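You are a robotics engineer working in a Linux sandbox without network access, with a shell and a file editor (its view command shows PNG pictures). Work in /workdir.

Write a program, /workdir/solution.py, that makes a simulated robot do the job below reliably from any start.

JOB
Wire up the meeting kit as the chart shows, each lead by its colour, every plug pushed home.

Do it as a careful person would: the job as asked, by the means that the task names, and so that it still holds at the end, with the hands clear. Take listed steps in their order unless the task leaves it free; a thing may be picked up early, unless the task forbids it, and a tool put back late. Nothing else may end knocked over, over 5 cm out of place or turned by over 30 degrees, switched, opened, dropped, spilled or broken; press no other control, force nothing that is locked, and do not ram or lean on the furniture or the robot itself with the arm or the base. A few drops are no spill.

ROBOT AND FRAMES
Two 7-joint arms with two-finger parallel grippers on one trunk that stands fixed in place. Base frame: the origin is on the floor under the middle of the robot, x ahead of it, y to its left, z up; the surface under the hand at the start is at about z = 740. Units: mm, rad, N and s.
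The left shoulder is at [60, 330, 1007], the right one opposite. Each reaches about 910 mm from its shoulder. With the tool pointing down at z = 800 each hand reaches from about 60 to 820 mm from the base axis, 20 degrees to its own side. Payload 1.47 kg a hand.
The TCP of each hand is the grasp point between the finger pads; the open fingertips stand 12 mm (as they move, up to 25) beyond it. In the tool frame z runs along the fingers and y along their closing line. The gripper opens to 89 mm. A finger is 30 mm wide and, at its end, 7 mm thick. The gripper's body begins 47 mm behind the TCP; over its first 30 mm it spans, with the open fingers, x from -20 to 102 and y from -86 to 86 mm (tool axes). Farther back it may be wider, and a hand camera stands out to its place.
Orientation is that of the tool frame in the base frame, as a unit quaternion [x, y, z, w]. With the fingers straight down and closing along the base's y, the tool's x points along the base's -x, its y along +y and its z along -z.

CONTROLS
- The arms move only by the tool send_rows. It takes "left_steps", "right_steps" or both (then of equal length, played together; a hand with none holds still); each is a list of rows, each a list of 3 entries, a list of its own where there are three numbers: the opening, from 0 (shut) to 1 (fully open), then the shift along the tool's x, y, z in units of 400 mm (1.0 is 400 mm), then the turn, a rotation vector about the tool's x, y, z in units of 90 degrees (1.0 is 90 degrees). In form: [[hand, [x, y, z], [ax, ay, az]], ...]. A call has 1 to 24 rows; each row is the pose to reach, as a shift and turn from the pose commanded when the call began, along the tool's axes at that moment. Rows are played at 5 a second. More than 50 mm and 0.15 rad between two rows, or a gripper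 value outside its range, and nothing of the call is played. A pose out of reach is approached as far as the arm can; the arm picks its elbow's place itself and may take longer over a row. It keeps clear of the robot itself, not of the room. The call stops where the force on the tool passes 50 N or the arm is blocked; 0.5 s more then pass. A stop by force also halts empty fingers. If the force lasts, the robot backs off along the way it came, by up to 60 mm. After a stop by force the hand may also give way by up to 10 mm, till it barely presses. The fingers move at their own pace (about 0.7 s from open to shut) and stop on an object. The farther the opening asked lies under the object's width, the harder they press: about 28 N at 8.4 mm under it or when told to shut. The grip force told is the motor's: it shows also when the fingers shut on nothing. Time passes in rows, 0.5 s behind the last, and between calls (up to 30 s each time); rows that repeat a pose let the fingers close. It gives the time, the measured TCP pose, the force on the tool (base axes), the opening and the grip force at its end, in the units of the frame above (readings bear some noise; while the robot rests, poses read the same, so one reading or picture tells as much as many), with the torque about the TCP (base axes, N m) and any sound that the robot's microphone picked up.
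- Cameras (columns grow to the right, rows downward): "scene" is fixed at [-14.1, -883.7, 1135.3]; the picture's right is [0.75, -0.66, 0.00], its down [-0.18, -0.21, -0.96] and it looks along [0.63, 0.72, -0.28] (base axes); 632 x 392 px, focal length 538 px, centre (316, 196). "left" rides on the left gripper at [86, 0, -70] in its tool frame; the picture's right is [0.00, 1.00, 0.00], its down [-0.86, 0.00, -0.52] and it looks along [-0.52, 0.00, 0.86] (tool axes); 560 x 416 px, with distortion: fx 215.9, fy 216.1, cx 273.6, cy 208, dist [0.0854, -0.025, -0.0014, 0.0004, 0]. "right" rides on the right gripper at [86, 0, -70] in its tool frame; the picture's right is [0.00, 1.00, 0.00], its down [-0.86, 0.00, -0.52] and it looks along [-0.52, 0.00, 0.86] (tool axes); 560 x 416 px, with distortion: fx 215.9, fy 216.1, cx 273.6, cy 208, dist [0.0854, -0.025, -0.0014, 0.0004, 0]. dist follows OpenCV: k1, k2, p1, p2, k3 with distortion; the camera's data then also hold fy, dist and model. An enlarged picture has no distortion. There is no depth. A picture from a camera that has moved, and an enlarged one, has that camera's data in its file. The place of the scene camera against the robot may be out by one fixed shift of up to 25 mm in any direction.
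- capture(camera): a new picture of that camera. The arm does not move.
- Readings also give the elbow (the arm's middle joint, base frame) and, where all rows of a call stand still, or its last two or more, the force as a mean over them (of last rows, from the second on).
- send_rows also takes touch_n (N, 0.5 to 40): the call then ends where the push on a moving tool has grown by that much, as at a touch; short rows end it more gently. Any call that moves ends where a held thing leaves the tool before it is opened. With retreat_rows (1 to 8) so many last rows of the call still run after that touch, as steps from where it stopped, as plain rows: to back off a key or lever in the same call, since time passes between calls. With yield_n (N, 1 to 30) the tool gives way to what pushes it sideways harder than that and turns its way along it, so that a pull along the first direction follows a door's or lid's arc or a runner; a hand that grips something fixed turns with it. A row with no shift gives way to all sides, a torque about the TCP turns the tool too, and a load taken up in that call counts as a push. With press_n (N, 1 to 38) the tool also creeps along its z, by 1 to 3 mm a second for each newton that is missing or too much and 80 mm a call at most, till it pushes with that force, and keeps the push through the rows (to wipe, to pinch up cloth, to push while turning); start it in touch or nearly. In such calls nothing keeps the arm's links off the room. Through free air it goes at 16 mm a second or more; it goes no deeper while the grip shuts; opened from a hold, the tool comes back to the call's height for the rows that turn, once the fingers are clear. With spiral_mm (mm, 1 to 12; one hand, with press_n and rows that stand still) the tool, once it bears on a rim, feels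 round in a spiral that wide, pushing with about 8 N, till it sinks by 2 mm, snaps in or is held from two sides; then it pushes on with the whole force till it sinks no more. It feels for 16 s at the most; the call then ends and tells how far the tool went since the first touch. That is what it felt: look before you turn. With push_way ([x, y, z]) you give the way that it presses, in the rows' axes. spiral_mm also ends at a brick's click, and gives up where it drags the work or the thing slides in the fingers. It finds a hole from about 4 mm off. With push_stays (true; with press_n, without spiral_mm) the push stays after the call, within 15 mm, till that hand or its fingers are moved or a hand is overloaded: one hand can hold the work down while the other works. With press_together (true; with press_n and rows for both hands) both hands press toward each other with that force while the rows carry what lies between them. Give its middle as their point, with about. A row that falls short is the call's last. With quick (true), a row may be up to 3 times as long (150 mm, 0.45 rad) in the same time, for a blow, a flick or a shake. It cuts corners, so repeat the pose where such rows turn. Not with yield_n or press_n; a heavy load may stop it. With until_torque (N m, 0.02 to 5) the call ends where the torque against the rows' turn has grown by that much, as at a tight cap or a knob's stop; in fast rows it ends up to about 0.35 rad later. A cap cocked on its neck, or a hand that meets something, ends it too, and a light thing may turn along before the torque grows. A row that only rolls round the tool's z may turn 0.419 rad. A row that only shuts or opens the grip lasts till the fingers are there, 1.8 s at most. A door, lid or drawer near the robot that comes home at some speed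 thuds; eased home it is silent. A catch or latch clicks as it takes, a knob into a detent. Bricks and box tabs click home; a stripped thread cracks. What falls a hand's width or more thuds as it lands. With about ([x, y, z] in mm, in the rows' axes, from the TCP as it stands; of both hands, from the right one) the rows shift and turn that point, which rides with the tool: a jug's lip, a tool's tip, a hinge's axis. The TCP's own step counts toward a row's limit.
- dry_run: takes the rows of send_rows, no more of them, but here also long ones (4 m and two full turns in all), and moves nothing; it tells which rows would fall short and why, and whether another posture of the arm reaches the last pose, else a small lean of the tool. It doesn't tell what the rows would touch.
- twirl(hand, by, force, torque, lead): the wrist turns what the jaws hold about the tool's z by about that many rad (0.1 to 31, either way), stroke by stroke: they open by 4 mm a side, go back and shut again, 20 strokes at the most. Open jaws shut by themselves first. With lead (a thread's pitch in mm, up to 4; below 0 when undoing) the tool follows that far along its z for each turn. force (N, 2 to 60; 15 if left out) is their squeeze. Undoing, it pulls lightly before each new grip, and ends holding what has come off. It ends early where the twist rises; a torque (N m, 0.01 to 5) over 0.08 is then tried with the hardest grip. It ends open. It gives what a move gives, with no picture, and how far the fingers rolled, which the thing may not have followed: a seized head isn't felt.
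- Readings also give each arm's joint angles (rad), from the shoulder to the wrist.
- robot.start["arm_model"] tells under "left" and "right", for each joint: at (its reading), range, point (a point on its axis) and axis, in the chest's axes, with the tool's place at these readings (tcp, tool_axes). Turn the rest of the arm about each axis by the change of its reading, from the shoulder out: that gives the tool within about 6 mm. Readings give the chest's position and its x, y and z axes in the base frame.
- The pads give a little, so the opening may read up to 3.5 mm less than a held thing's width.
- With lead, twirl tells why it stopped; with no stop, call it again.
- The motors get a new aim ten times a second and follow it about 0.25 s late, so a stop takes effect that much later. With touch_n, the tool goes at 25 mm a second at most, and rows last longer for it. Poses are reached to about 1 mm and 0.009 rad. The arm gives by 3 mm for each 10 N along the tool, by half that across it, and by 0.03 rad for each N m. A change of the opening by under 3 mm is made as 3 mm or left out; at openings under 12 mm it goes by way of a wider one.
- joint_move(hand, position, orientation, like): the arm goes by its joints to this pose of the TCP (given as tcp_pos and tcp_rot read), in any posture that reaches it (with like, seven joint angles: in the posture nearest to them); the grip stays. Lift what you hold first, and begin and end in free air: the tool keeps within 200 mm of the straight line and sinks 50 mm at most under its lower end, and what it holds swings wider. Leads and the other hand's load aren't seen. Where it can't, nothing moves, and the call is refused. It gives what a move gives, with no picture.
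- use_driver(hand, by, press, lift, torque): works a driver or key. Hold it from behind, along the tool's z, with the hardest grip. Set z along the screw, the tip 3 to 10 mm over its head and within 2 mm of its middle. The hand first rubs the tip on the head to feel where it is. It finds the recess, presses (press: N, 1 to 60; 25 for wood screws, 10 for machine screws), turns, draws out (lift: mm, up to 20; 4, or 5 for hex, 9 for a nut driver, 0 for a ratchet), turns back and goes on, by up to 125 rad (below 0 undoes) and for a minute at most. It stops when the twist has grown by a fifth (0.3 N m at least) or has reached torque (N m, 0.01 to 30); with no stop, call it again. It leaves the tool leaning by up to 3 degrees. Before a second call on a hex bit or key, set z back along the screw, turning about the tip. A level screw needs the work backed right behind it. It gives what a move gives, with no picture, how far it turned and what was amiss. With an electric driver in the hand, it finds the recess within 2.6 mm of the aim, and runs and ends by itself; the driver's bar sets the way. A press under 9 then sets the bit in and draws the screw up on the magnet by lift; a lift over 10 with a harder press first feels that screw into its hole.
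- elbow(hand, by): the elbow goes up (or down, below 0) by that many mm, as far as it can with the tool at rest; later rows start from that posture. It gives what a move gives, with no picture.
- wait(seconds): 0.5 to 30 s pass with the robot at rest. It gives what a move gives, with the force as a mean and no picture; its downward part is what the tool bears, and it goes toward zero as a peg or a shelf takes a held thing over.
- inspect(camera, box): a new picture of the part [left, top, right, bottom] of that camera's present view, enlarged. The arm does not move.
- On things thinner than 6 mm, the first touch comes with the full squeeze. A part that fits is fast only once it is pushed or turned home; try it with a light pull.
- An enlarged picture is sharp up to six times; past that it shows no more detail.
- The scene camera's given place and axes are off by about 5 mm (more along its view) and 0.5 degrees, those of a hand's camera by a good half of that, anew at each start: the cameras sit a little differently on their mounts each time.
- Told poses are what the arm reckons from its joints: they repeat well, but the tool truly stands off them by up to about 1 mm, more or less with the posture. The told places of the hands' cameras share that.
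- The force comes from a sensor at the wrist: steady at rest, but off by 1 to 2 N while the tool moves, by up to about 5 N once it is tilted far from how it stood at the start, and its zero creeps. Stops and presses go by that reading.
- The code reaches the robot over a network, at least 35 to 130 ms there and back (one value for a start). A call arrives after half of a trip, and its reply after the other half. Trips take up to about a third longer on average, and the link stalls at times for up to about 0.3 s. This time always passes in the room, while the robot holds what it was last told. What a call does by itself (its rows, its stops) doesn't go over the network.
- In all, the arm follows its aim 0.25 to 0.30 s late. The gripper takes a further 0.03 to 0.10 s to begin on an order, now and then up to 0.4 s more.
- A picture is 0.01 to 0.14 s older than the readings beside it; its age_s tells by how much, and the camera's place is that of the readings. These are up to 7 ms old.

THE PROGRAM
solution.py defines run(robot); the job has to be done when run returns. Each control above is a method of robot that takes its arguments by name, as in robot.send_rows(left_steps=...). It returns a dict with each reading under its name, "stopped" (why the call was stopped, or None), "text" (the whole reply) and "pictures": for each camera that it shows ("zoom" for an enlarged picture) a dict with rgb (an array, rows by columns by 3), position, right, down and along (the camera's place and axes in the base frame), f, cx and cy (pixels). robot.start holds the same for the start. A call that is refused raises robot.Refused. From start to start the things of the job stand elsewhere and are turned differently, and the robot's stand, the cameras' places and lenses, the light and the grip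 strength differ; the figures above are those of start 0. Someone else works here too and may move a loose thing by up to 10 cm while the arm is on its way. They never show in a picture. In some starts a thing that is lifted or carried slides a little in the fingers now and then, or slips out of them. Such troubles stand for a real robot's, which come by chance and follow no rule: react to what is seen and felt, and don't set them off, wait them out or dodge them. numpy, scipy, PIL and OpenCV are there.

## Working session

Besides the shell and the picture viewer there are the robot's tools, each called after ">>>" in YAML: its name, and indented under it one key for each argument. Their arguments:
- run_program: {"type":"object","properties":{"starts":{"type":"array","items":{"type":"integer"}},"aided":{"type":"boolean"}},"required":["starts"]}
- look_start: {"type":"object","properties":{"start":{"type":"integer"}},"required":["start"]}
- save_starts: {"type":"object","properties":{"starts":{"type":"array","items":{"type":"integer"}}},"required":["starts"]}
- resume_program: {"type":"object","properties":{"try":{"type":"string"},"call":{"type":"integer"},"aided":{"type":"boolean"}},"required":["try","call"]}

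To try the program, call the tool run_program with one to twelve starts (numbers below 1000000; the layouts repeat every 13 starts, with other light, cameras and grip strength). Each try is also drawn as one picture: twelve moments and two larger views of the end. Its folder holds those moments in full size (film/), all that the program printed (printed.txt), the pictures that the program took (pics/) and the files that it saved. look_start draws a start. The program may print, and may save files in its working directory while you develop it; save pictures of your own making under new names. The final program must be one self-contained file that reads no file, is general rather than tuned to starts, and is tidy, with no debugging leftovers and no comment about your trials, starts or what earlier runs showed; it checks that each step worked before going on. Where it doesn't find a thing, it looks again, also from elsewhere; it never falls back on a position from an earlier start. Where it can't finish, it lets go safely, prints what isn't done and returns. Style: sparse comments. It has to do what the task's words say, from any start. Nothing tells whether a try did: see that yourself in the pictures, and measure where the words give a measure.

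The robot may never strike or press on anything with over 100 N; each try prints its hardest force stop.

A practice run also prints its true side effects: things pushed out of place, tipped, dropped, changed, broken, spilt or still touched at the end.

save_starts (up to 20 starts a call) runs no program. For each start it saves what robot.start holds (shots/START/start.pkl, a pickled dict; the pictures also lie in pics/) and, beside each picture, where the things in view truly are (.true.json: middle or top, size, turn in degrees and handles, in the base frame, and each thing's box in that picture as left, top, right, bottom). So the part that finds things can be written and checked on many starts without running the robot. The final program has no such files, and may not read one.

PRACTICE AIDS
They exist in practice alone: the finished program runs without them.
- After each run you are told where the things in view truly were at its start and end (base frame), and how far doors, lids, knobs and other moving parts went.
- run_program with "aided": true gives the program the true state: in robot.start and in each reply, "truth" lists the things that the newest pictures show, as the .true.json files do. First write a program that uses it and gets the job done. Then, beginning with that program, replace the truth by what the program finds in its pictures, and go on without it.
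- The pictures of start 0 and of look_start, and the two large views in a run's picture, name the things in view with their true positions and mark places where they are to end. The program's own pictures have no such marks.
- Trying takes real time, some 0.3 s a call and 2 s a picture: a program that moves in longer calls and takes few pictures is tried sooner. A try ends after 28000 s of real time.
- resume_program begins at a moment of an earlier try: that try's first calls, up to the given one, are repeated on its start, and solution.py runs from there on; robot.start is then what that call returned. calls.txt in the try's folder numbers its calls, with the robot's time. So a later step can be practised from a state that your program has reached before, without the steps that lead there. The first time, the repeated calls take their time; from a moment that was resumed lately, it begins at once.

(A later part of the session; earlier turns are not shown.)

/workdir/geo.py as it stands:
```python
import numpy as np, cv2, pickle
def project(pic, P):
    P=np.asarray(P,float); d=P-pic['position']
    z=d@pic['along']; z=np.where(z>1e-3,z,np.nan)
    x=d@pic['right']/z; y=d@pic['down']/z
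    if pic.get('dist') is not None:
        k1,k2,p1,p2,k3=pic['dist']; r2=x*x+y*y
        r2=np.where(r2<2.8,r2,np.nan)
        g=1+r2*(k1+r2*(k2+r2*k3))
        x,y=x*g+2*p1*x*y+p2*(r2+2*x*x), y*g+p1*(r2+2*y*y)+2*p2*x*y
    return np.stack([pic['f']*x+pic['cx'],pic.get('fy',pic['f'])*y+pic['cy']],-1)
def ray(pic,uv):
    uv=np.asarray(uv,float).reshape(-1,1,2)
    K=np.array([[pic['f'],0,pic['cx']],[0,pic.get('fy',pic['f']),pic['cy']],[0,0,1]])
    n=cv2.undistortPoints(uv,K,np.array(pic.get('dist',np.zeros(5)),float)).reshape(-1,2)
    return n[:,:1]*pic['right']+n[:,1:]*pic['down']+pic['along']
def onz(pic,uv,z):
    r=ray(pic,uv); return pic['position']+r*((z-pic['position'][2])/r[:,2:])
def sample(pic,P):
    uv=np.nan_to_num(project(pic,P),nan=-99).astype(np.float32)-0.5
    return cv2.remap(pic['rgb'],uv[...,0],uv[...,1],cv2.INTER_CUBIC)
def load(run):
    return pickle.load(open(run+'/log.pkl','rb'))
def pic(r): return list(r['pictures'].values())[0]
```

View /workdir/tmp/m1.png

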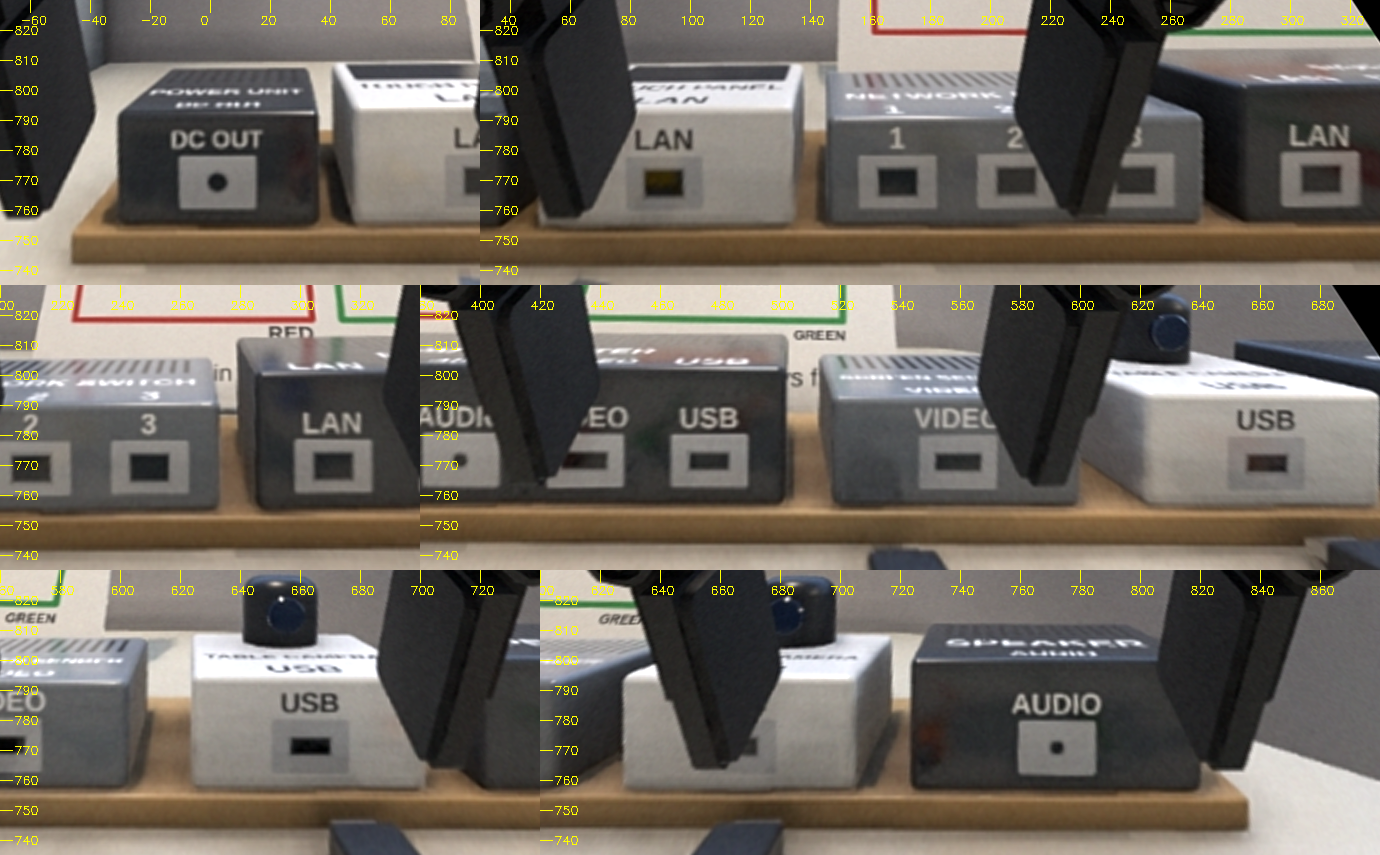

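```bash
mkdir -p /workdir/src; cd /workdir; cat > src/a_head.py <<'E'
"""Wires up the meeting kit: reads the chart, then takes each plug and pushes it home."""
from collections import namedtuple

import cv2
import numpy as np
from scipy import ndimage
from scipy.optimize import least_squares
from scipy.spatial.transform import Rotation

HANDS = ("left", "right")
UP = np.array([0.0, 0.0, 1.0])
CAMERA_AT = np.array([86.0, 0.0, -70.0])
FULL_OPENING = 89.0

# The kit's front in mm: along the board from its first socket, and up from the table.
SOCKET_U = np.array([0, 89, 168.5, 208.5, 248.5, 310, 352, 394, 436, 478, 562, 665, 773.0])
SOCKET_KIND = "dc lan lan lan lan lan dc audio video usb video usb audio".split()
SOCKET_HEIGHT = 28.0
PLATE = (26.0, 18.0)
DEVICES = [(-33, 33, 0.3), (44, 134, 1.0), (145, 271, 0.55), (285, 503, 0.3),
           (522, 602, 0.55), (625, 705, 1.0), (725, 821, 0.3)]
BOARD_SPAN = (-47.0, 837.0)

Kind = namedtuple("Kind", "width height corner nose hole round")
KINDS = {
    "lan": Kind(15.0, 14.0, 2.0, 13.0, (12.9, 9.2), False),
    "usb": Kind(17.0, 12.0, 2.0, 9.0, (13.2, 5.7), False),
    "video": Kind(20.0, 12.0, 2.0, 9.0, (15.2, 5.7), False),
    "dc": Kind(13.0, 13.0, 4.0, 10.0, (6.7, 6.7), True),
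    "audio": Kind(12.0, 12.0, 4.0, 14.0, (4.7, 4.7), True),
}
BODY_LENGTH = 30.0
BOOT_LENGTH = 10.0
LEADS = {"red": "dc", "orange": "usb", "yellow": "lan", "green": "audio", "blue": "lan", "black": "video"}
HUES = {"red": 358.0, "orange": 22.0, "yellow": 50.0, "green": 135.0, "blue": 222.0}


def turn(yaw=0.0, pitch=0.0, roll=0.0):
    """Axes of a thing whose x points along yaw and rises by pitch."""
    return Rotation.from_euler("ZYX", [yaw, -pitch, roll]).as_matrix()


def tool_axes(yaw=0.0, lean=0.0):
    """Fingers down and leaning forward, the camera behind them."""
    return turn(yaw, lean) @ np.diag([-1.0, 1.0, -1.0])


def wrap(angle):
    return (angle + np.pi) % (2 * np.pi) - np.pi


def finger_reach(opening):
    """How far the fingertips stand beyond the TCP."""
    return float(np.interp(opening, [0, 15, 29, 44, 60, 75, 89], [24.1, 25.2, 24.8, 23.3, 20.7, 16.8, 12.0]))


def corners(xs, ys, zs):
    return np.array([[x, y, z] for x in xs for y in ys for z in zs], float)

E
cat > src/b_view.py <<'E'

class View:
    """A picture with its camera; mount is a correction (shift, turn) in the camera's axes."""

    def __init__(self, picture, mount=None, opening=None):
        self.picture, self.opening = picture, opening
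        self.rgb = np.asarray(picture["rgb"])
        self.origin = np.array(picture["position"], float)
        self.axes = np.array([picture["right"], picture["down"], picture["along"]], float).T
        if mount is not None:
            self.origin = self.origin + self.axes @ mount[:3]
            self.axes = self.axes @ Rotation.from_rotvec(mount[3:]).as_matrix()
        self.focal = np.array([picture["f"], picture.get("fy", picture["f"])], float)
        self.centre = np.array([picture["cx"], picture["cy"]], float) - 0.5
        self.dist = np.array(picture.get("dist", np.zeros(5)), float)

    def pixels(self, local):
        depth = np.where(local[..., 2] > 1.0, local[..., 2], np.nan)
        x, y = local[..., 0] / depth, local[..., 1] / depth
        if self.dist.any():
            k1, k2, p1, p2, k3 = self.dist
            r2 = x * x + y * y
            gain = np.where(r2 < 2.8, 1 + r2 * (k1 + r2 * (k2 + r2 * k3)), np.nan)
            x, y = (x * gain + 2 * p1 * x * y + p2 * (r2 + 2 * x * x),
                    y * gain + p1 * (r2 + 2 * y * y) + 2 * p2 * x * y)
        return np.stack([x, y], -1) * self.focal + self.centre

    def project(self, points):
        return self.pixels((np.asarray(points, float) - self.origin) @ self.axes)

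    def clear(self):
        """1 where the gripper doesn't hide the view."""
        free = np.ones(self.rgb.shape[:2], np.float32)
        if self.opening is None:
            return free
        half, tip = self.opening / 2, finger_reach(self.opening)
        parts = [corners((-20, 30), (-60, 60), (-47, -55))]
        for side in (-1, 1):
            parts.append(corners((-16.5, 17), (side * (half - 1.5), side * (half + 9.5)), (tip + 2, tip - 36)))
            parts.append(np.vstack([corners((-16, 17), (side * half, side * (half + 15)), [tip - 19]),
                                    corners((-16, 21), (side * half, side * (half + 21)), [tip - 34])]))
            parts.append(np.vstack([corners((-16, 21), (side * (half + 2), side * (half + 21)), [tip - 34]),
                                    corners((-16, 21), (side * 5, side * 60), [-50])]))
        to_camera = np.array([[0, 1, 0], [-0.856, 0, -0.517], [-0.517, 0, 0.856]]).T
        for part in parts:
            outline = self.pixels((part - CAMERA_AT) @ to_camera)
            outline = outline[np.isfinite(outline).all(1)]
            cv2.fillConvexPoly(free, cv2.convexHull(outline.round().astype(np.int32)), 0)
        return free

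    def sample(self, points, image=None):
        """The picture's values at points in the room; 0 outside of it."""
        image = self.rgb.astype(np.float32) if image is None else image
        at = np.nan_to_num(self.project(points), nan=-9.0).astype(np.float32)
        flat = at.reshape(-1, at.shape[-2], 2)
        return cv2.remap(image, flat, None, cv2.INTER_LINEAR).reshape(at.shape[:-1] + image.shape[2:])


class Board:
    """The row of sockets: the first one's place and the direction in which plugs go in."""

    def __init__(self, origin, yaw, offsets=SOCKET_U):
        self.origin, self.yaw, self.offsets = np.array(origin, float), yaw, offsets
        self.inward = np.array([np.cos(yaw), np.sin(yaw), 0.0])
        self.along = np.array([np.sin(yaw), -np.cos(yaw), 0.0])
        self.table = self.origin[2] - SOCKET_HEIGHT

    def point(self, u, out, height):
        u, out, height = (np.asarray(a, float)[..., None] for a in (u, out, height))
        return self.origin + u * self.along - out * self.inward + (height - SOCKET_HEIGHT) * UP

    def socket(self, index):
        return self.point(self.offsets[index], 0, SOCKET_HEIGHT)

    def place(self, point):
        """A point's distance along the board and out from it."""
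        offset = np.asarray(point) - self.origin
        return np.stack([offset @ self.along, -offset @ self.inward], -1)


def board_front(u, height):
    """Expected brightness and redness (both as logs) of the kit's front."""
    shade, red = np.full(u.shape, 0.55), np.zeros(u.shape)
    for left, right, grey in DEVICES:
        shade[(u > left) & (u < right)] = grey
    for at, kind in zip(SOCKET_U, SOCKET_KIND):
        across, up = abs(u - at), abs(height - SOCKET_HEIGHT)
        shade[(across < PLATE[0] / 2) & (up < PLATE[1] / 2)] = 0.72
        shade[(across < KINDS[kind].hole[0] / 2) & (up < KINDS[kind].hole[1] / 2)] = 0.35
    shade[height < 13], red[height < 13] = 0.5, 0.7
    shade[height < -2], red[height < -2] = 1.0, 0.0
    return np.stack([np.log(shade), red], -1), (u > BOARD_SPAN[0]) & (u < BOARD_SPAN[1])


def find_board(views, table):
    """Rough pose of the board, by matching its front, and the quality of the match."""
    heights = np.array([-12, 5, 9, 21.5, 28, 34.5, 47.0])
    run = np.arange(-800, 800, 4.0)
    firsts = np.arange(-720, 0, 2.0)
    model, inside = board_front(*np.broadcast_arrays(run[None, None] - firsts[:, None, None], heights[None, :, None]))
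    model = (model * inside[..., None]).reshape(len(firsts), -1, 2).astype(np.float32)
    inside = inside.reshape(len(firsts), -1).astype(np.float32)
    images = []
    for view in views:
        logs = np.log(cv2.GaussianBlur(view.rgb.astype(np.float32), (0, 0), 0.7) + 8)
        images.append(np.dstack([logs.mean(2), logs[..., 0] - logs[..., 2], view.clear()]))
    depths = np.arange(380, 860, 4.0)
    best = (-1.0, None)
    for yaw in np.arange(-0.2, 0.201, 0.0125):
        line = Board([0, 0, table + SOCKET_HEIGHT], yaw)
        points = line.point(run[None, None], -depths[:, None, None], heights[None, :, None])
        score, weight = 0.0, 0.0
        for view, image in zip(views, images):
            seen = view.sample(points, image).reshape(len(depths), -1, 3)
            valid = (seen[..., 2] > 0.99).astype(np.float32)
            count = valid @ inside.T + 1e-3
            cross, spread, model_spread = 0.0, 1e-3, 1e-3
            for channel in range(2):
                a, b = seen[..., channel] * valid, model[..., channel]
                sum_a, sum_b = a @ inside.T, valid @ b.T
                cross = cross + a @ b.T - sum_a * sum_b / count
                spread = spread + (a * a) @ inside.T - sum_a ** 2 / count
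                model_spread = model_spread + valid @ (b * b).T - sum_b ** 2 / count
            score = score + count * cross / np.sqrt(np.maximum(spread * model_spread, 1.0))
            weight = weight + count
        score = score / np.maximum(weight, 1200)
        i, j = np.unravel_index(score.argmax(), score.shape)
        if score[i, j] > best[0]:
            best = (float(score[i, j]), Board(line.point(firsts[j], -depths[i], SOCKET_HEIGHT), yaw))
    return best[1], best[0]

E
cat > build.sh <<'E'
cd /workdir; cat src/[a-y]_*.py > lib.py; cat lib.py ${1:-src/z_run.py} > solution.py 2>/dev/null; true
E
sh build.sh; cat > tmp/a.py <<'E'
import sys,pickle,time; sys.path.insert(0,'.')
from lib import *
rows=[];B={}
for s in range(13):
    d=pickle.load(open(f'shots/{s}/start.pkl','rb'))
    vs=[View(d['pictures'][h],None,d[h+'_opening']) for h in HANDS]
    t=time.time(); b,q=find_board(vs,740); print(s,b.origin.round(0),round(b.yaw,3),round(q,2),round(time.time()-t,1)); B[s]=(b.origin,b.yaw)
    U,Z=np.meshgrid(np.arange(-80,870,1.),np.arange(62,-12,-1.))
    ims=[]
    for v in vs:
        im=v.sample(b.point(U,0,Z),v.rgb*(0.5+0.5*v.clear()[...,None])*1.4).clip(0,255).astype(np.uint8)
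        for u in SOCKET_U: cv2.circle(im,(int(u+80),34),1,(255,0,0),-1)
        ims.append(im)
    rows.append(np.hstack(ims))
pickle.dump(B,open('tmp/boards.pkl','wb'))
cv2.imwrite('tmp/m1.png',np.vstack(rows)[:,:,::-1])
E
python3 tmp/a.py
```

```text
0 [656. 304. 768.] 0.0 0.79 3.1
1 [604. 308. 768.] 0.0 0.75 2.6
2 [700. 354. 768.] 0.0 0.81 2.9
3 [500. 454. 768.] 0.0 0.53 2.7
4 [648. 356. 768.] 0.0 0.82 2.9
5 [596. 310. 768.] 0.0 0.81 2.8
6 [648. 306. 768.] 0.0 0.78 2.7
7 [700. 306. 768.] 0.0 0.81 2.6
8 [700. 304. 768.] 0.0 0.83 2.8
9 [648. 452. 768.] 0.0 0.72 2.8
10 [696. 304. 768.] 0.0 0.74 2.9
11 [596. 306. 768.] 0.0 0.78 2.9
12 [700. 352. 768.] 0.0 0.84 2.9
```

View /workdir/tmp/m1.png

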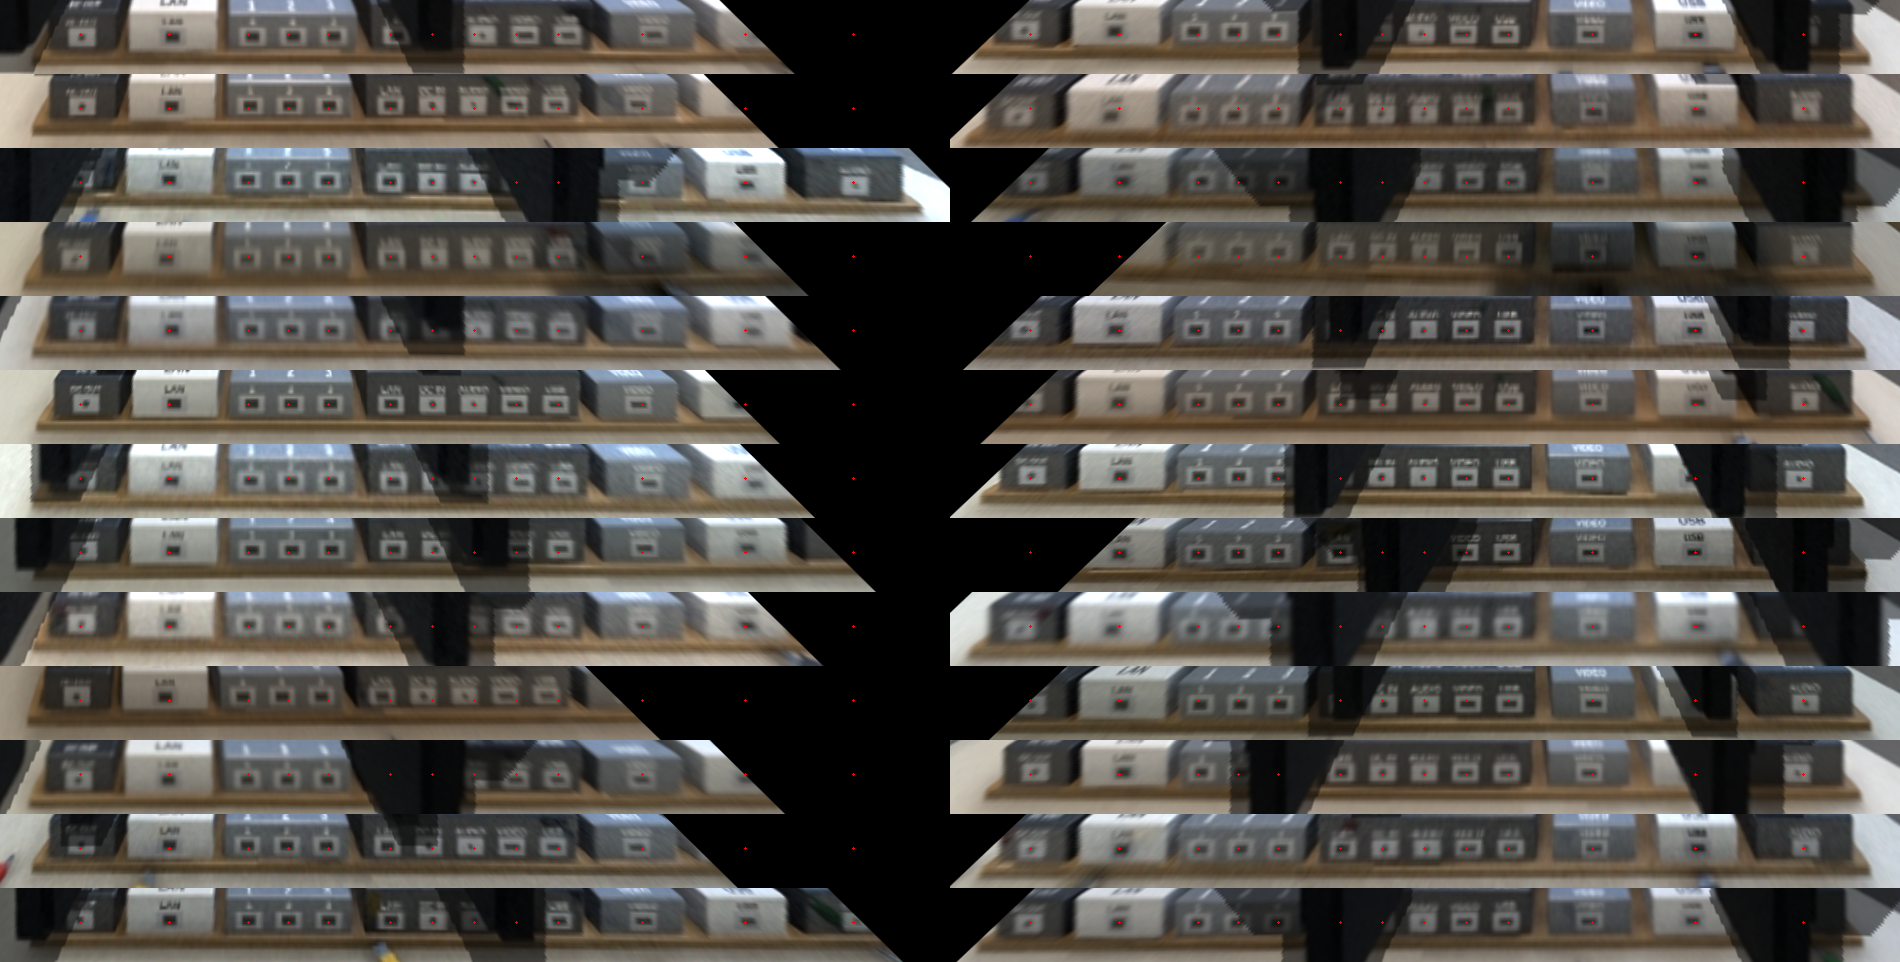

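```bash
cd /workdir; cat > src/c_plug.py <<'E'

class Pose(namedtuple("Pose", "at axes")):
    """A plug's pose: the middle of its body's front face, with x toward the nose."""

    def place(self, local):
        return self.at + np.asarray(local, float) @ self.axes.T

    def moved(self, step):
        return Pose(self.place(step[:3]), self.axes @ Rotation.from_rotvec(step[3:]).as_matrix())

    def seen_from(self, frame):
        return Pose(frame.axes.T @ (self.at - frame.at), frame.axes.T @ self.axes)

    def carried_by(self, frame):
        return Pose(frame.place(self.at), frame.axes @ self.axes)

    @property
    def yaw(self):
        return float(np.arctan2(self.axes[1, 0], self.axes[0, 0]))

    @property
    def pitch(self):
        return float(np.arcsin(np.clip(self.axes[2, 0], -1, 1)))


def ring(x, radius):
    angle = np.arange(24) * np.pi / 12
    return np.column_stack([np.full(24, x), radius * np.cos(angle), radius * np.sin(angle)])


def plug_parts(kind):
    """Point clouds whose hulls are the body, the boot and the start of the cord."""
    a, b = np.meshgrid(np.linspace(0, np.pi / 2, 5), np.linspace(0, np.pi / 2, 5))
    octant = np.stack([np.sin(a), np.cos(a) * np.cos(b), np.cos(a) * np.sin(b)], -1).reshape(-1, 3)
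    corner = np.array([BODY_LENGTH, kind.width, kind.height]) / 2 - kind.corner + kind.corner * octant
    body = (corners((-1, 1), (-1, 1), (-1, 1))[:, None] * corner).reshape(-1, 3) - [BODY_LENGTH / 2, 0, 0]
    end = -BODY_LENGTH - BOOT_LENGTH
    boot = np.vstack([ring(-BODY_LENGTH, BOOT_RADII[0]), ring(end, BOOT_RADII[1])])
    return body, boot, np.vstack([ring(end, 3.4), ring(end - 12, 4.5)])


def plug_outline(view, pose, parts):
    """Points of the plug's silhouette, in its own axes, with their outward normals in the picture."""
    hulls = []
    for part in parts:
        flat = view.project(pose.place(part))
        if not np.isfinite(flat).all():
            return np.zeros((0, 3)), np.zeros((0, 2))
        order = cv2.convexHull(flat.astype(np.float32), returnPoints=False).ravel()
        hulls.append((part[order], flat[order]))
    points, normals = [], []
    for index, count in ((0, 110), (1, 36)):
        solid, flat = (np.vstack([a, a[:1]]) for a in hulls[index])
        run = np.r_[0, np.cumsum(np.linalg.norm(np.diff(flat, axis=0), axis=1))]
        at = (np.arange(count) + 0.5) * run[-1] / count
        edge = np.searchsorted(run, at) - 1
        share = ((at - run[edge]) / (run[edge + 1] - run[edge]))[:, None]
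        along = flat[edge + 1] - flat[edge]
        normal = along[:, ::-1] * [1, -1] / np.linalg.norm(along, axis=1)[:, None]
        where = flat[edge] + share * along
        normal *= np.sign(((where - flat.mean(0)) * normal).sum(1))[:, None]
        others = [h[1].astype(np.float32) for i, h in enumerate(hulls) if i != index]
        keep = [all(cv2.pointPolygonTest(o, (float(x), float(y)), True) < -2 for o in others) for x, y in where]
        points.append((solid[edge] + share * (solid[edge + 1] - solid[edge]))[keep])
        normals.append(normal[keep])
    return np.vstack(points), np.vstack(normals)


def hue_and_colourfulness(rgb):
    hsv = cv2.cvtColor(np.ascontiguousarray(rgb, np.float32), cv2.COLOR_RGB2HSV)
    return hsv[..., 0], hsv[..., 1] * hsv[..., 2] / (hsv[..., 2] + 0.08)


def colour_map(rgb, colour):
    """0 to 1: how much each pixel of a white-balanced picture is of a lead's colour."""
    hue, strength = hue_and_colourfulness(rgb)
    if colour == "black":
        dark = np.log(0.6 / (rgb.max(-1) + 0.03)) / 1.1
        return np.clip(dark, 0, 1) * np.clip((0.6 - strength) / 0.15, 0, 1)
    off = abs((hue - HUES[colour] + 180) % 360 - 180)
    reach = 14 if colour in ("red", "orange", "yellow") else 40
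    return np.clip((strength - 0.15) / 0.5, 0, 1) * np.clip((reach + 4 - off) / 8, 0, 1)


def find_edges(image, where, normals, reach):
    """Offset along each normal of the steepest fall in the image, and that fall's size."""
    steps = np.arange(-reach - 2, reach + 2.01, 0.5)
    at = (where[:, None] + steps[None, :, None] * normals[:, None]).astype(np.float32)
    line = cv2.remap(image, at, None, cv2.INTER_LINEAR, borderMode=cv2.BORDER_REPLICATE)
    fall = line[:, :-6] - line[:, 6:]
    steps = steps[3:-3]
    peak = (fall * (1 - 0.5 * (steps / (reach + 1)) ** 2))[:, 1:-1].argmax(1) + 1
    rows = np.arange(len(where))
    before, top, after = fall[rows, peak - 1], fall[rows, peak], fall[rows, peak + 1]
    shift = np.clip(0.5 * (before - after) / np.minimum(before - 2 * top + after, -1e-6), -1, 1)
    return steps[peak] + 0.5 * shift, top


def fit_plug(view, image, kind, guess, slack, reaches=(3.0, 2.0, 1.2, 0.8, 0.6, 0.6), start=None):
    """Moves the plug's model onto its outline in a colour map.

    slack is how far (mm, rad) the pose may be expected to lie from the guess, in the plug's axes.
    Returns the pose and the share of the outline that was found there.
    """
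    parts, slack = plug_parts(kind), np.asarray(slack, float)
    scale = view.focal[0] / ((guess.at - view.origin) @ view.axes[:, 2])
    step = np.zeros(6) if start is None else np.array(start, float)
    found = 0.0
    for reach in reaches:
        points, normals = plug_outline(view, guess.moved(step), parts)
        if len(points) < 20:
            return guess, 0.0
        where = view.project(guess.moved(step).place(points))
        offset, fall = find_edges(image, where, normals, max(2.0, round(reach * scale)))
        weight = np.clip(fall / 0.25, 0, 1) * (fall > 0.04)
        shifts = [view.project(guess.moved(step + 1e-4 * e).place(points)) - where for e in np.eye(6)]
        slope = np.stack([(s * normals).sum(1) for s in shifts], 1) / 1e-4 / scale
        miss, change = offset / scale, np.zeros(6)
        for _ in range(6):
            trust = weight / (1 + ((miss - slope @ change) / (0.3 * reach)) ** 2) ** 2 / EDGE_NOISE ** 2
            normal = slope.T @ (slope * trust[:, None]) + np.diag(1 / slack ** 2)
            change = np.linalg.solve(normal, slope.T @ (trust * miss) - step / slack ** 2)
        step = step + change
        found = float(np.mean((fall > 0.07) & (abs(miss - slope @ change) < 0.4)))
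    return guess.moved(step), found

E
sed -i 's/^BOOT_LENGTH = 10.0/BOOT_LENGTH = 10.0\nBOOT_RADII = (4.2, 3.0)\nEDGE_NOISE = 0.4/' src/a_head.py
sh build.sh; cat > tmp/a.py <<'E'
import sys,pickle,time; sys.path.insert(0,'.')
from lib import *
import lib
from geo import load,pic
L=dict(load('runs/004_start0'))
P={'yellow':([562,98],-15),'blue':([470,-30],-3),'red':([577,-97],0),'orange':([542,-169],9),'green':([574,-132],-1),'black':([617,-234],2)}
tiles=[]
for n,(c,y) in P.items():
    k=KINDS[LEADS[n]]; R=turn(np.radians(y)); g=Pose(np.r_[c,740+k.height/2]+R[:,0]*(20-k.nose/2),R)
    data=[]
    for v in ('top','back','side'):
        view=View(pic(L[n+v])); rgb=view.rgb/np.float32([165,160,155]); im=colour_map(rgb,n).astype(np.float32)
        pose,f=fit_plug(view,im,k,g,[5,5,3,.2,.2,.2],reaches=(6,5,4,3,2,1.2,.8,.6,.6))
        print(n,v,(pose.at-g.at).round(2),np.degrees(Rotation.from_matrix(R.T@pose.axes).as_rotvec()).round(1),round(f,2))
        o=np.hstack([view.rgb,np.dstack([im*255]*3).astype(np.uint8)])
        pts,nr=plug_outline(view,pose,plug_parts(k)); uv=view.project(pose.place(pts))
        for x,y in uv: o[int(round(y)),int(round(x))]=(0,255,255); o[int(round(y)),int(round(x))+560]=(255,0,0)
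        cx,cy=uv.mean(0).astype(int); y0=min(max(cy-150,0),114)
        tiles.append(np.hstack([o[y0:y0+300,cx-110+dx:cx+110+dx] for dx in(0,560)])[::-1,::-1])
cv2.imwrite('tmp/m1.png',np.vstack([np.hstack(tiles[i*3:i*3+3]) for i in range(6)])[:,:,::-1])
E
python3 tmp/a.py
```

```text
yellow top [ 2.18 -2.63 -0.41] [-0.6 -3.9 -0.3] 1.0
yellow back [ 1.53 -2.11 -0.89] [-0.1 -0.4 -0.2] 1.0
yellow side [ 2.18 -1.49 -1.12] [-1.2 -1.  -0.7] 1.0
blue top [ 1.31 -1.32  0.14] [-0.6 -1.9 -0.3] 1.0
blue back [ 1.25 -1.4  -0.61] [-0.6 -0.5 -0.4] 1.0
blue side [ 1.98 -1.28 -0.45] [-0.5  1.  -0.5] 1.0
red top [ 2.71  1.77 -1.88] [ 0.6 -4.3 -0.4] 1.0
red back [ 4.76  1.59 -1.53] [ 0.4 -4.6 -0.4] 1.0
red side [ 1.48 -3.94 -0.66] [-5.  -1.6  0.9] 1.0
orange top [1.71 2.53 0.28] [-0.  -4.2 -0.3] 1.0
orange back [ 2.52  1.94 -0.29] [-1.2 -2.1 -0.5] 1.0
orange side [ 1.01 -2.98  0.09] [-1.5 -1.2  0.5] 1.0
green top [ 3.04  2.57 -2.49] [ 0.6 -4.9 -0.4] 0.99
green back [ 4.22  2.3  -1.3 ] [ 0.5 -3.6 -0.5] 1.0
green side [ 2.01 -3.71 -0.78] [-6.7 -2.2  1. ] 1.0
black top [-4.64  1.67  1.03] [-12.9  -2.    0.5] 0.99
black back [-9.05  1.46  3.45] [0.4 5.8 1.1] 0.92
black side [ 0.12 -1.53  1.91] [-5.2  2.5 -2.1] 0.57
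```

View /workdir/tmp/m1.png

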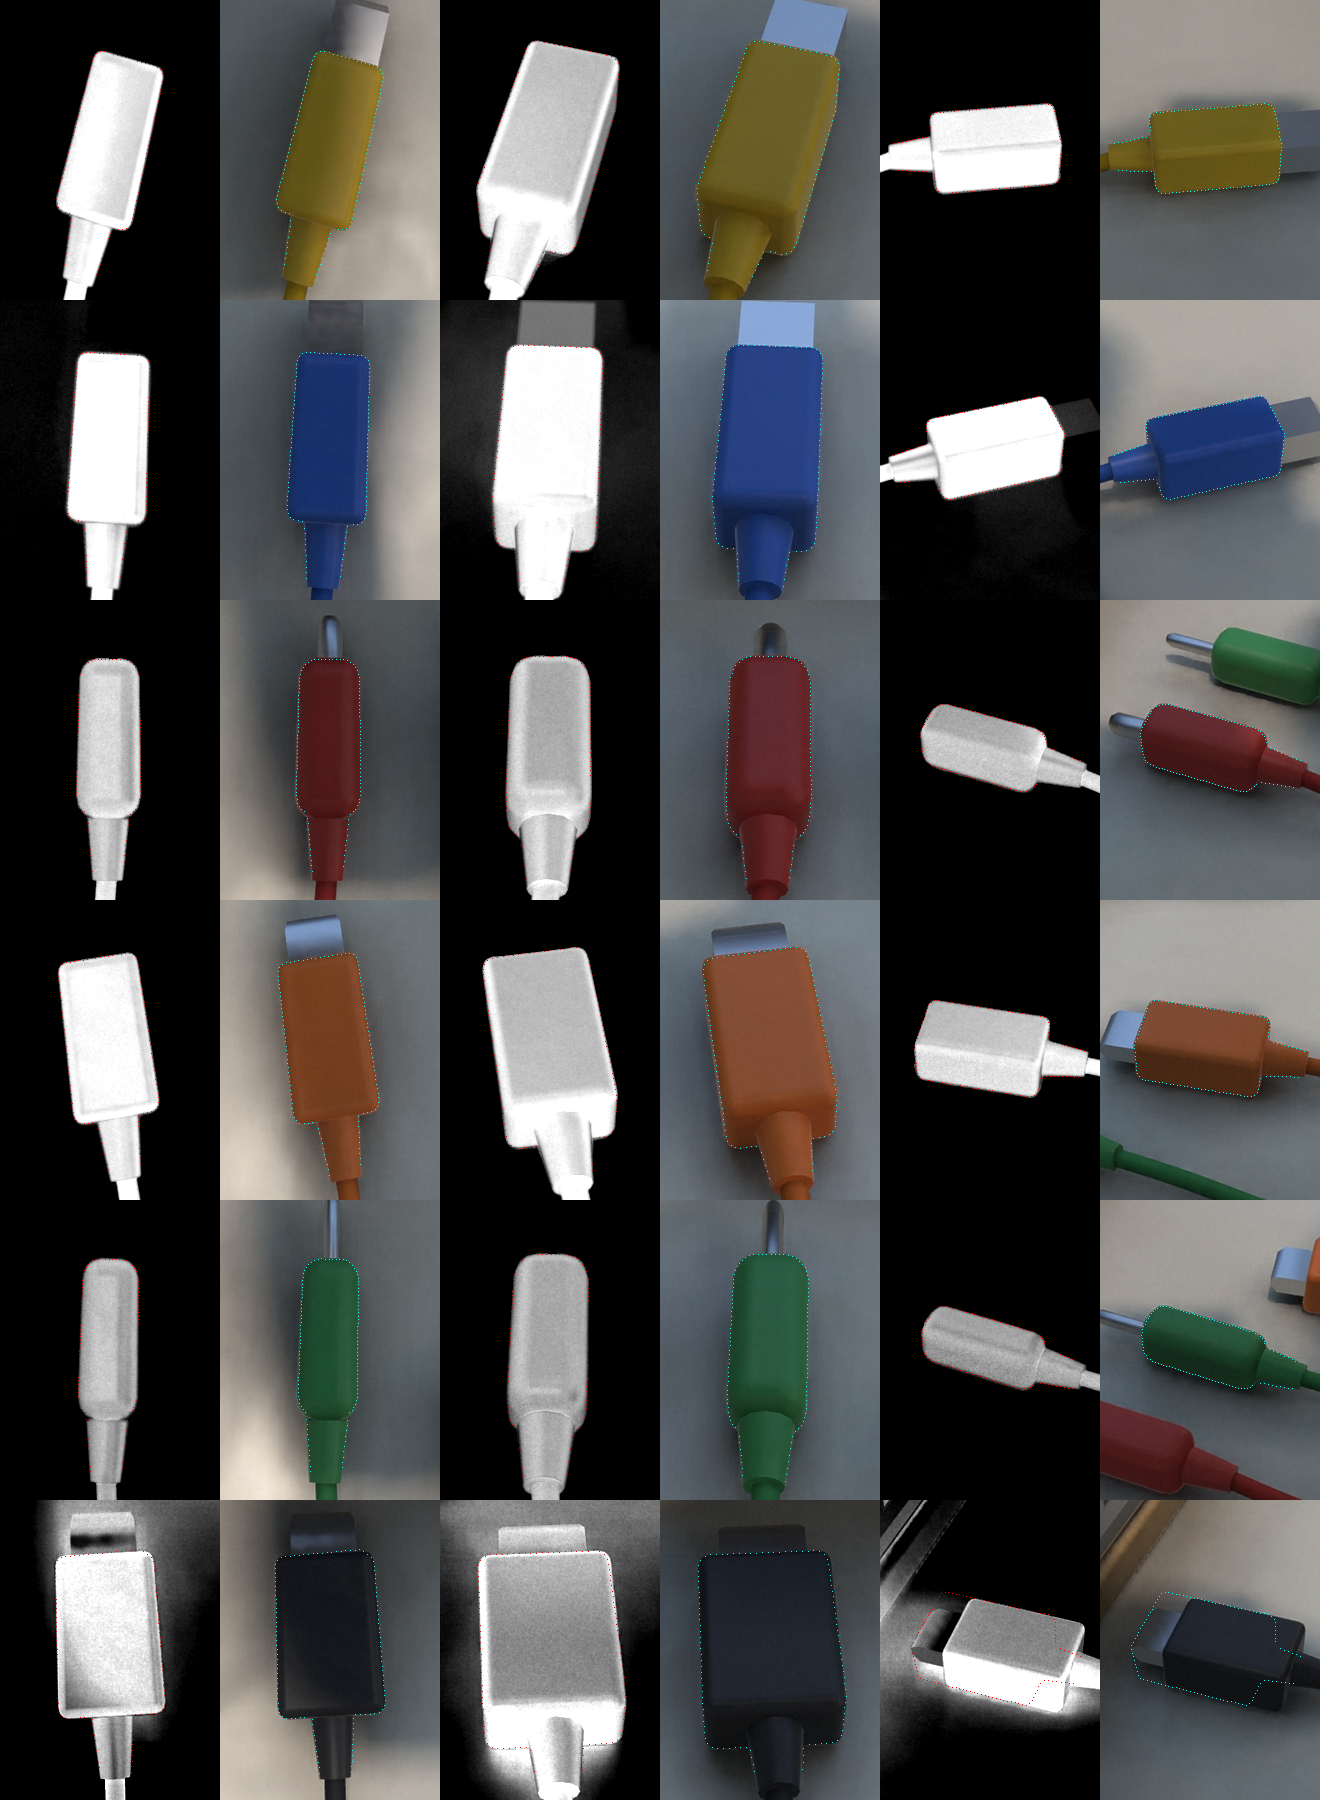

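```bash
cd /workdir; cat > tmp/a.py <<'E'
import sys,pickle,time; sys.path.insert(0,'.')
from lib import *
import lib
from geo import load,pic
L=dict(load('runs/004_start0'))
P={'yellow':([562,98],-15),'blue':([470,-30],-3),'red':([577,-97],0),'orange':([542,-169],9),'green':([574,-132],-1),'black':([610,-234],2)}
for n,(c,y) in P.items():
    k=KINDS[LEADS[n]]; R=turn(np.radians(y)); g=Pose(np.r_[c,740+k.height/2]+R[:,0]*(20-k.nose/2),R)
    data=[]
    for v in ('top','back','side'):
        view=View(pic(L[n+v])); rgb=view.rgb/np.float32([165,160,155]); im=colour_map(rgb,n).astype(np.float32)
        if n=='black': im=-np.log(cv2.GaussianBlur(rgb.mean(2),(0,0),0.7)+0.03).astype(np.float32)
        else: im=hue_and_colourfulness(rgb)[1]*1.5
        pose,f=fit_plug(view,im,k,g,[5,5,3,.02,.02,.2],reaches=(6,5,4,3,2,1.2,.8,.6,.6))
        pts,nr=plug_outline(view,pose,plug_parts(k)); uv=view.project(pose.place(pts)); off,fall=find_edges(im,uv,nr,5)
        ok=fall>0.1
        data.append((view,pose,(uv+off[:,None]*nr)[ok],(pts[:,0]<-30.01)[ok]))
    def res(x):
        lib.BODY_LENGTH=x[3]; lib.BOOT_RADII=(x[4],x[5]); kk=k._replace(width=x[0],height=x[1],corner=x[2]); parts=plug_parts(kk); r=[]
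        for i,(view,pose,e,boot) in enumerate(data):
            s=x[6+6*i:12+6*i]; p=pose.moved(s); sc=view.focal[0]/((p.at-view.origin)@view.axes[:,2])
            for j,sel in((0,~boot),(1,boot)):
                fl=view.project(p.place(parts[j])); h=fl[cv2.convexHull(fl.astype(np.float32),returnPoints=False).ravel()]
                d=np.roll(h,-1,0)-h; ok=np.linalg.norm(d,axis=1)>0.05; nn=d[ok][:,::-1]*[1,-1]/np.linalg.norm(d[ok],axis=1)[:,None]; nn*=np.sign(((h[ok]-h.mean(0))*nn).sum(1))[:,None]
                r+=list(((e[sel][:,None]-h[ok][None])*nn[None]).sum(2).max(1)/sc/0.1)
            r+=[p.pitch/0.003*(n!='blue'),p.axes[2,1]/0.005,(p.at[2]-740-x[1]/2)/1.0]
        if n!='black': r+=[(x[0]-k.width)/0.01]
        else: r+=[(x[3]-30)/0.01]
        return np.array(r)
    o=least_squares(res,np.r_[k.width,k.height,k.corner,30,4.2,3,np.zeros(18)],loss='soft_l1',diff_step=None,x_scale=np.r_[np.ones(6),np.tile([1,1,1,.02,.02,.02],3)],max_nfev=25)
    print(n,o.x[:6].round(2),np.median(abs(o.fun)).round(2),[ (d[1].moved(o.x[6+6*i:12+6*i]).at[2]-740-o.x[1]/2).round(1) for i,d in enumerate(data)])
    lib.BODY_LENGTH=30;lib.BOOT_RADII=(4.2,3)
E
python3 tmp/a.py
```

```text
yellow [15.   14.03  1.88 30.07  4.13  2.97] 0.23 [np.float64(-0.9), np.float64(-1.1), np.float64(-1.5)]
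blue [15.   14.14  1.98 30.19  4.13  2.98] 0.22 [np.float64(-1.0), np.float64(-1.2), np.float64(-0.9)]
red [13.   13.44  3.98 30.41  4.19  3.03] 0.32 [np.float64(-3.0), np.float64(-2.3), np.float64(-2.4)]
orange [17.   12.14  1.77 29.94  4.14  3.  ] 0.38 [np.float64(-0.4), np.float64(-0.7), np.float64(-0.2)]
green [11.99 12.31  4.05 30.8   4.19  2.99] 0.32 [np.float64(-4.8), np.float64(-3.3), np.float64(-3.1)]
black [20.64 12.51  2.09 30.    3.97  2.84] 0.31 [np.float64(1.1), np.float64(1.1), np.float64(0.2)]
```

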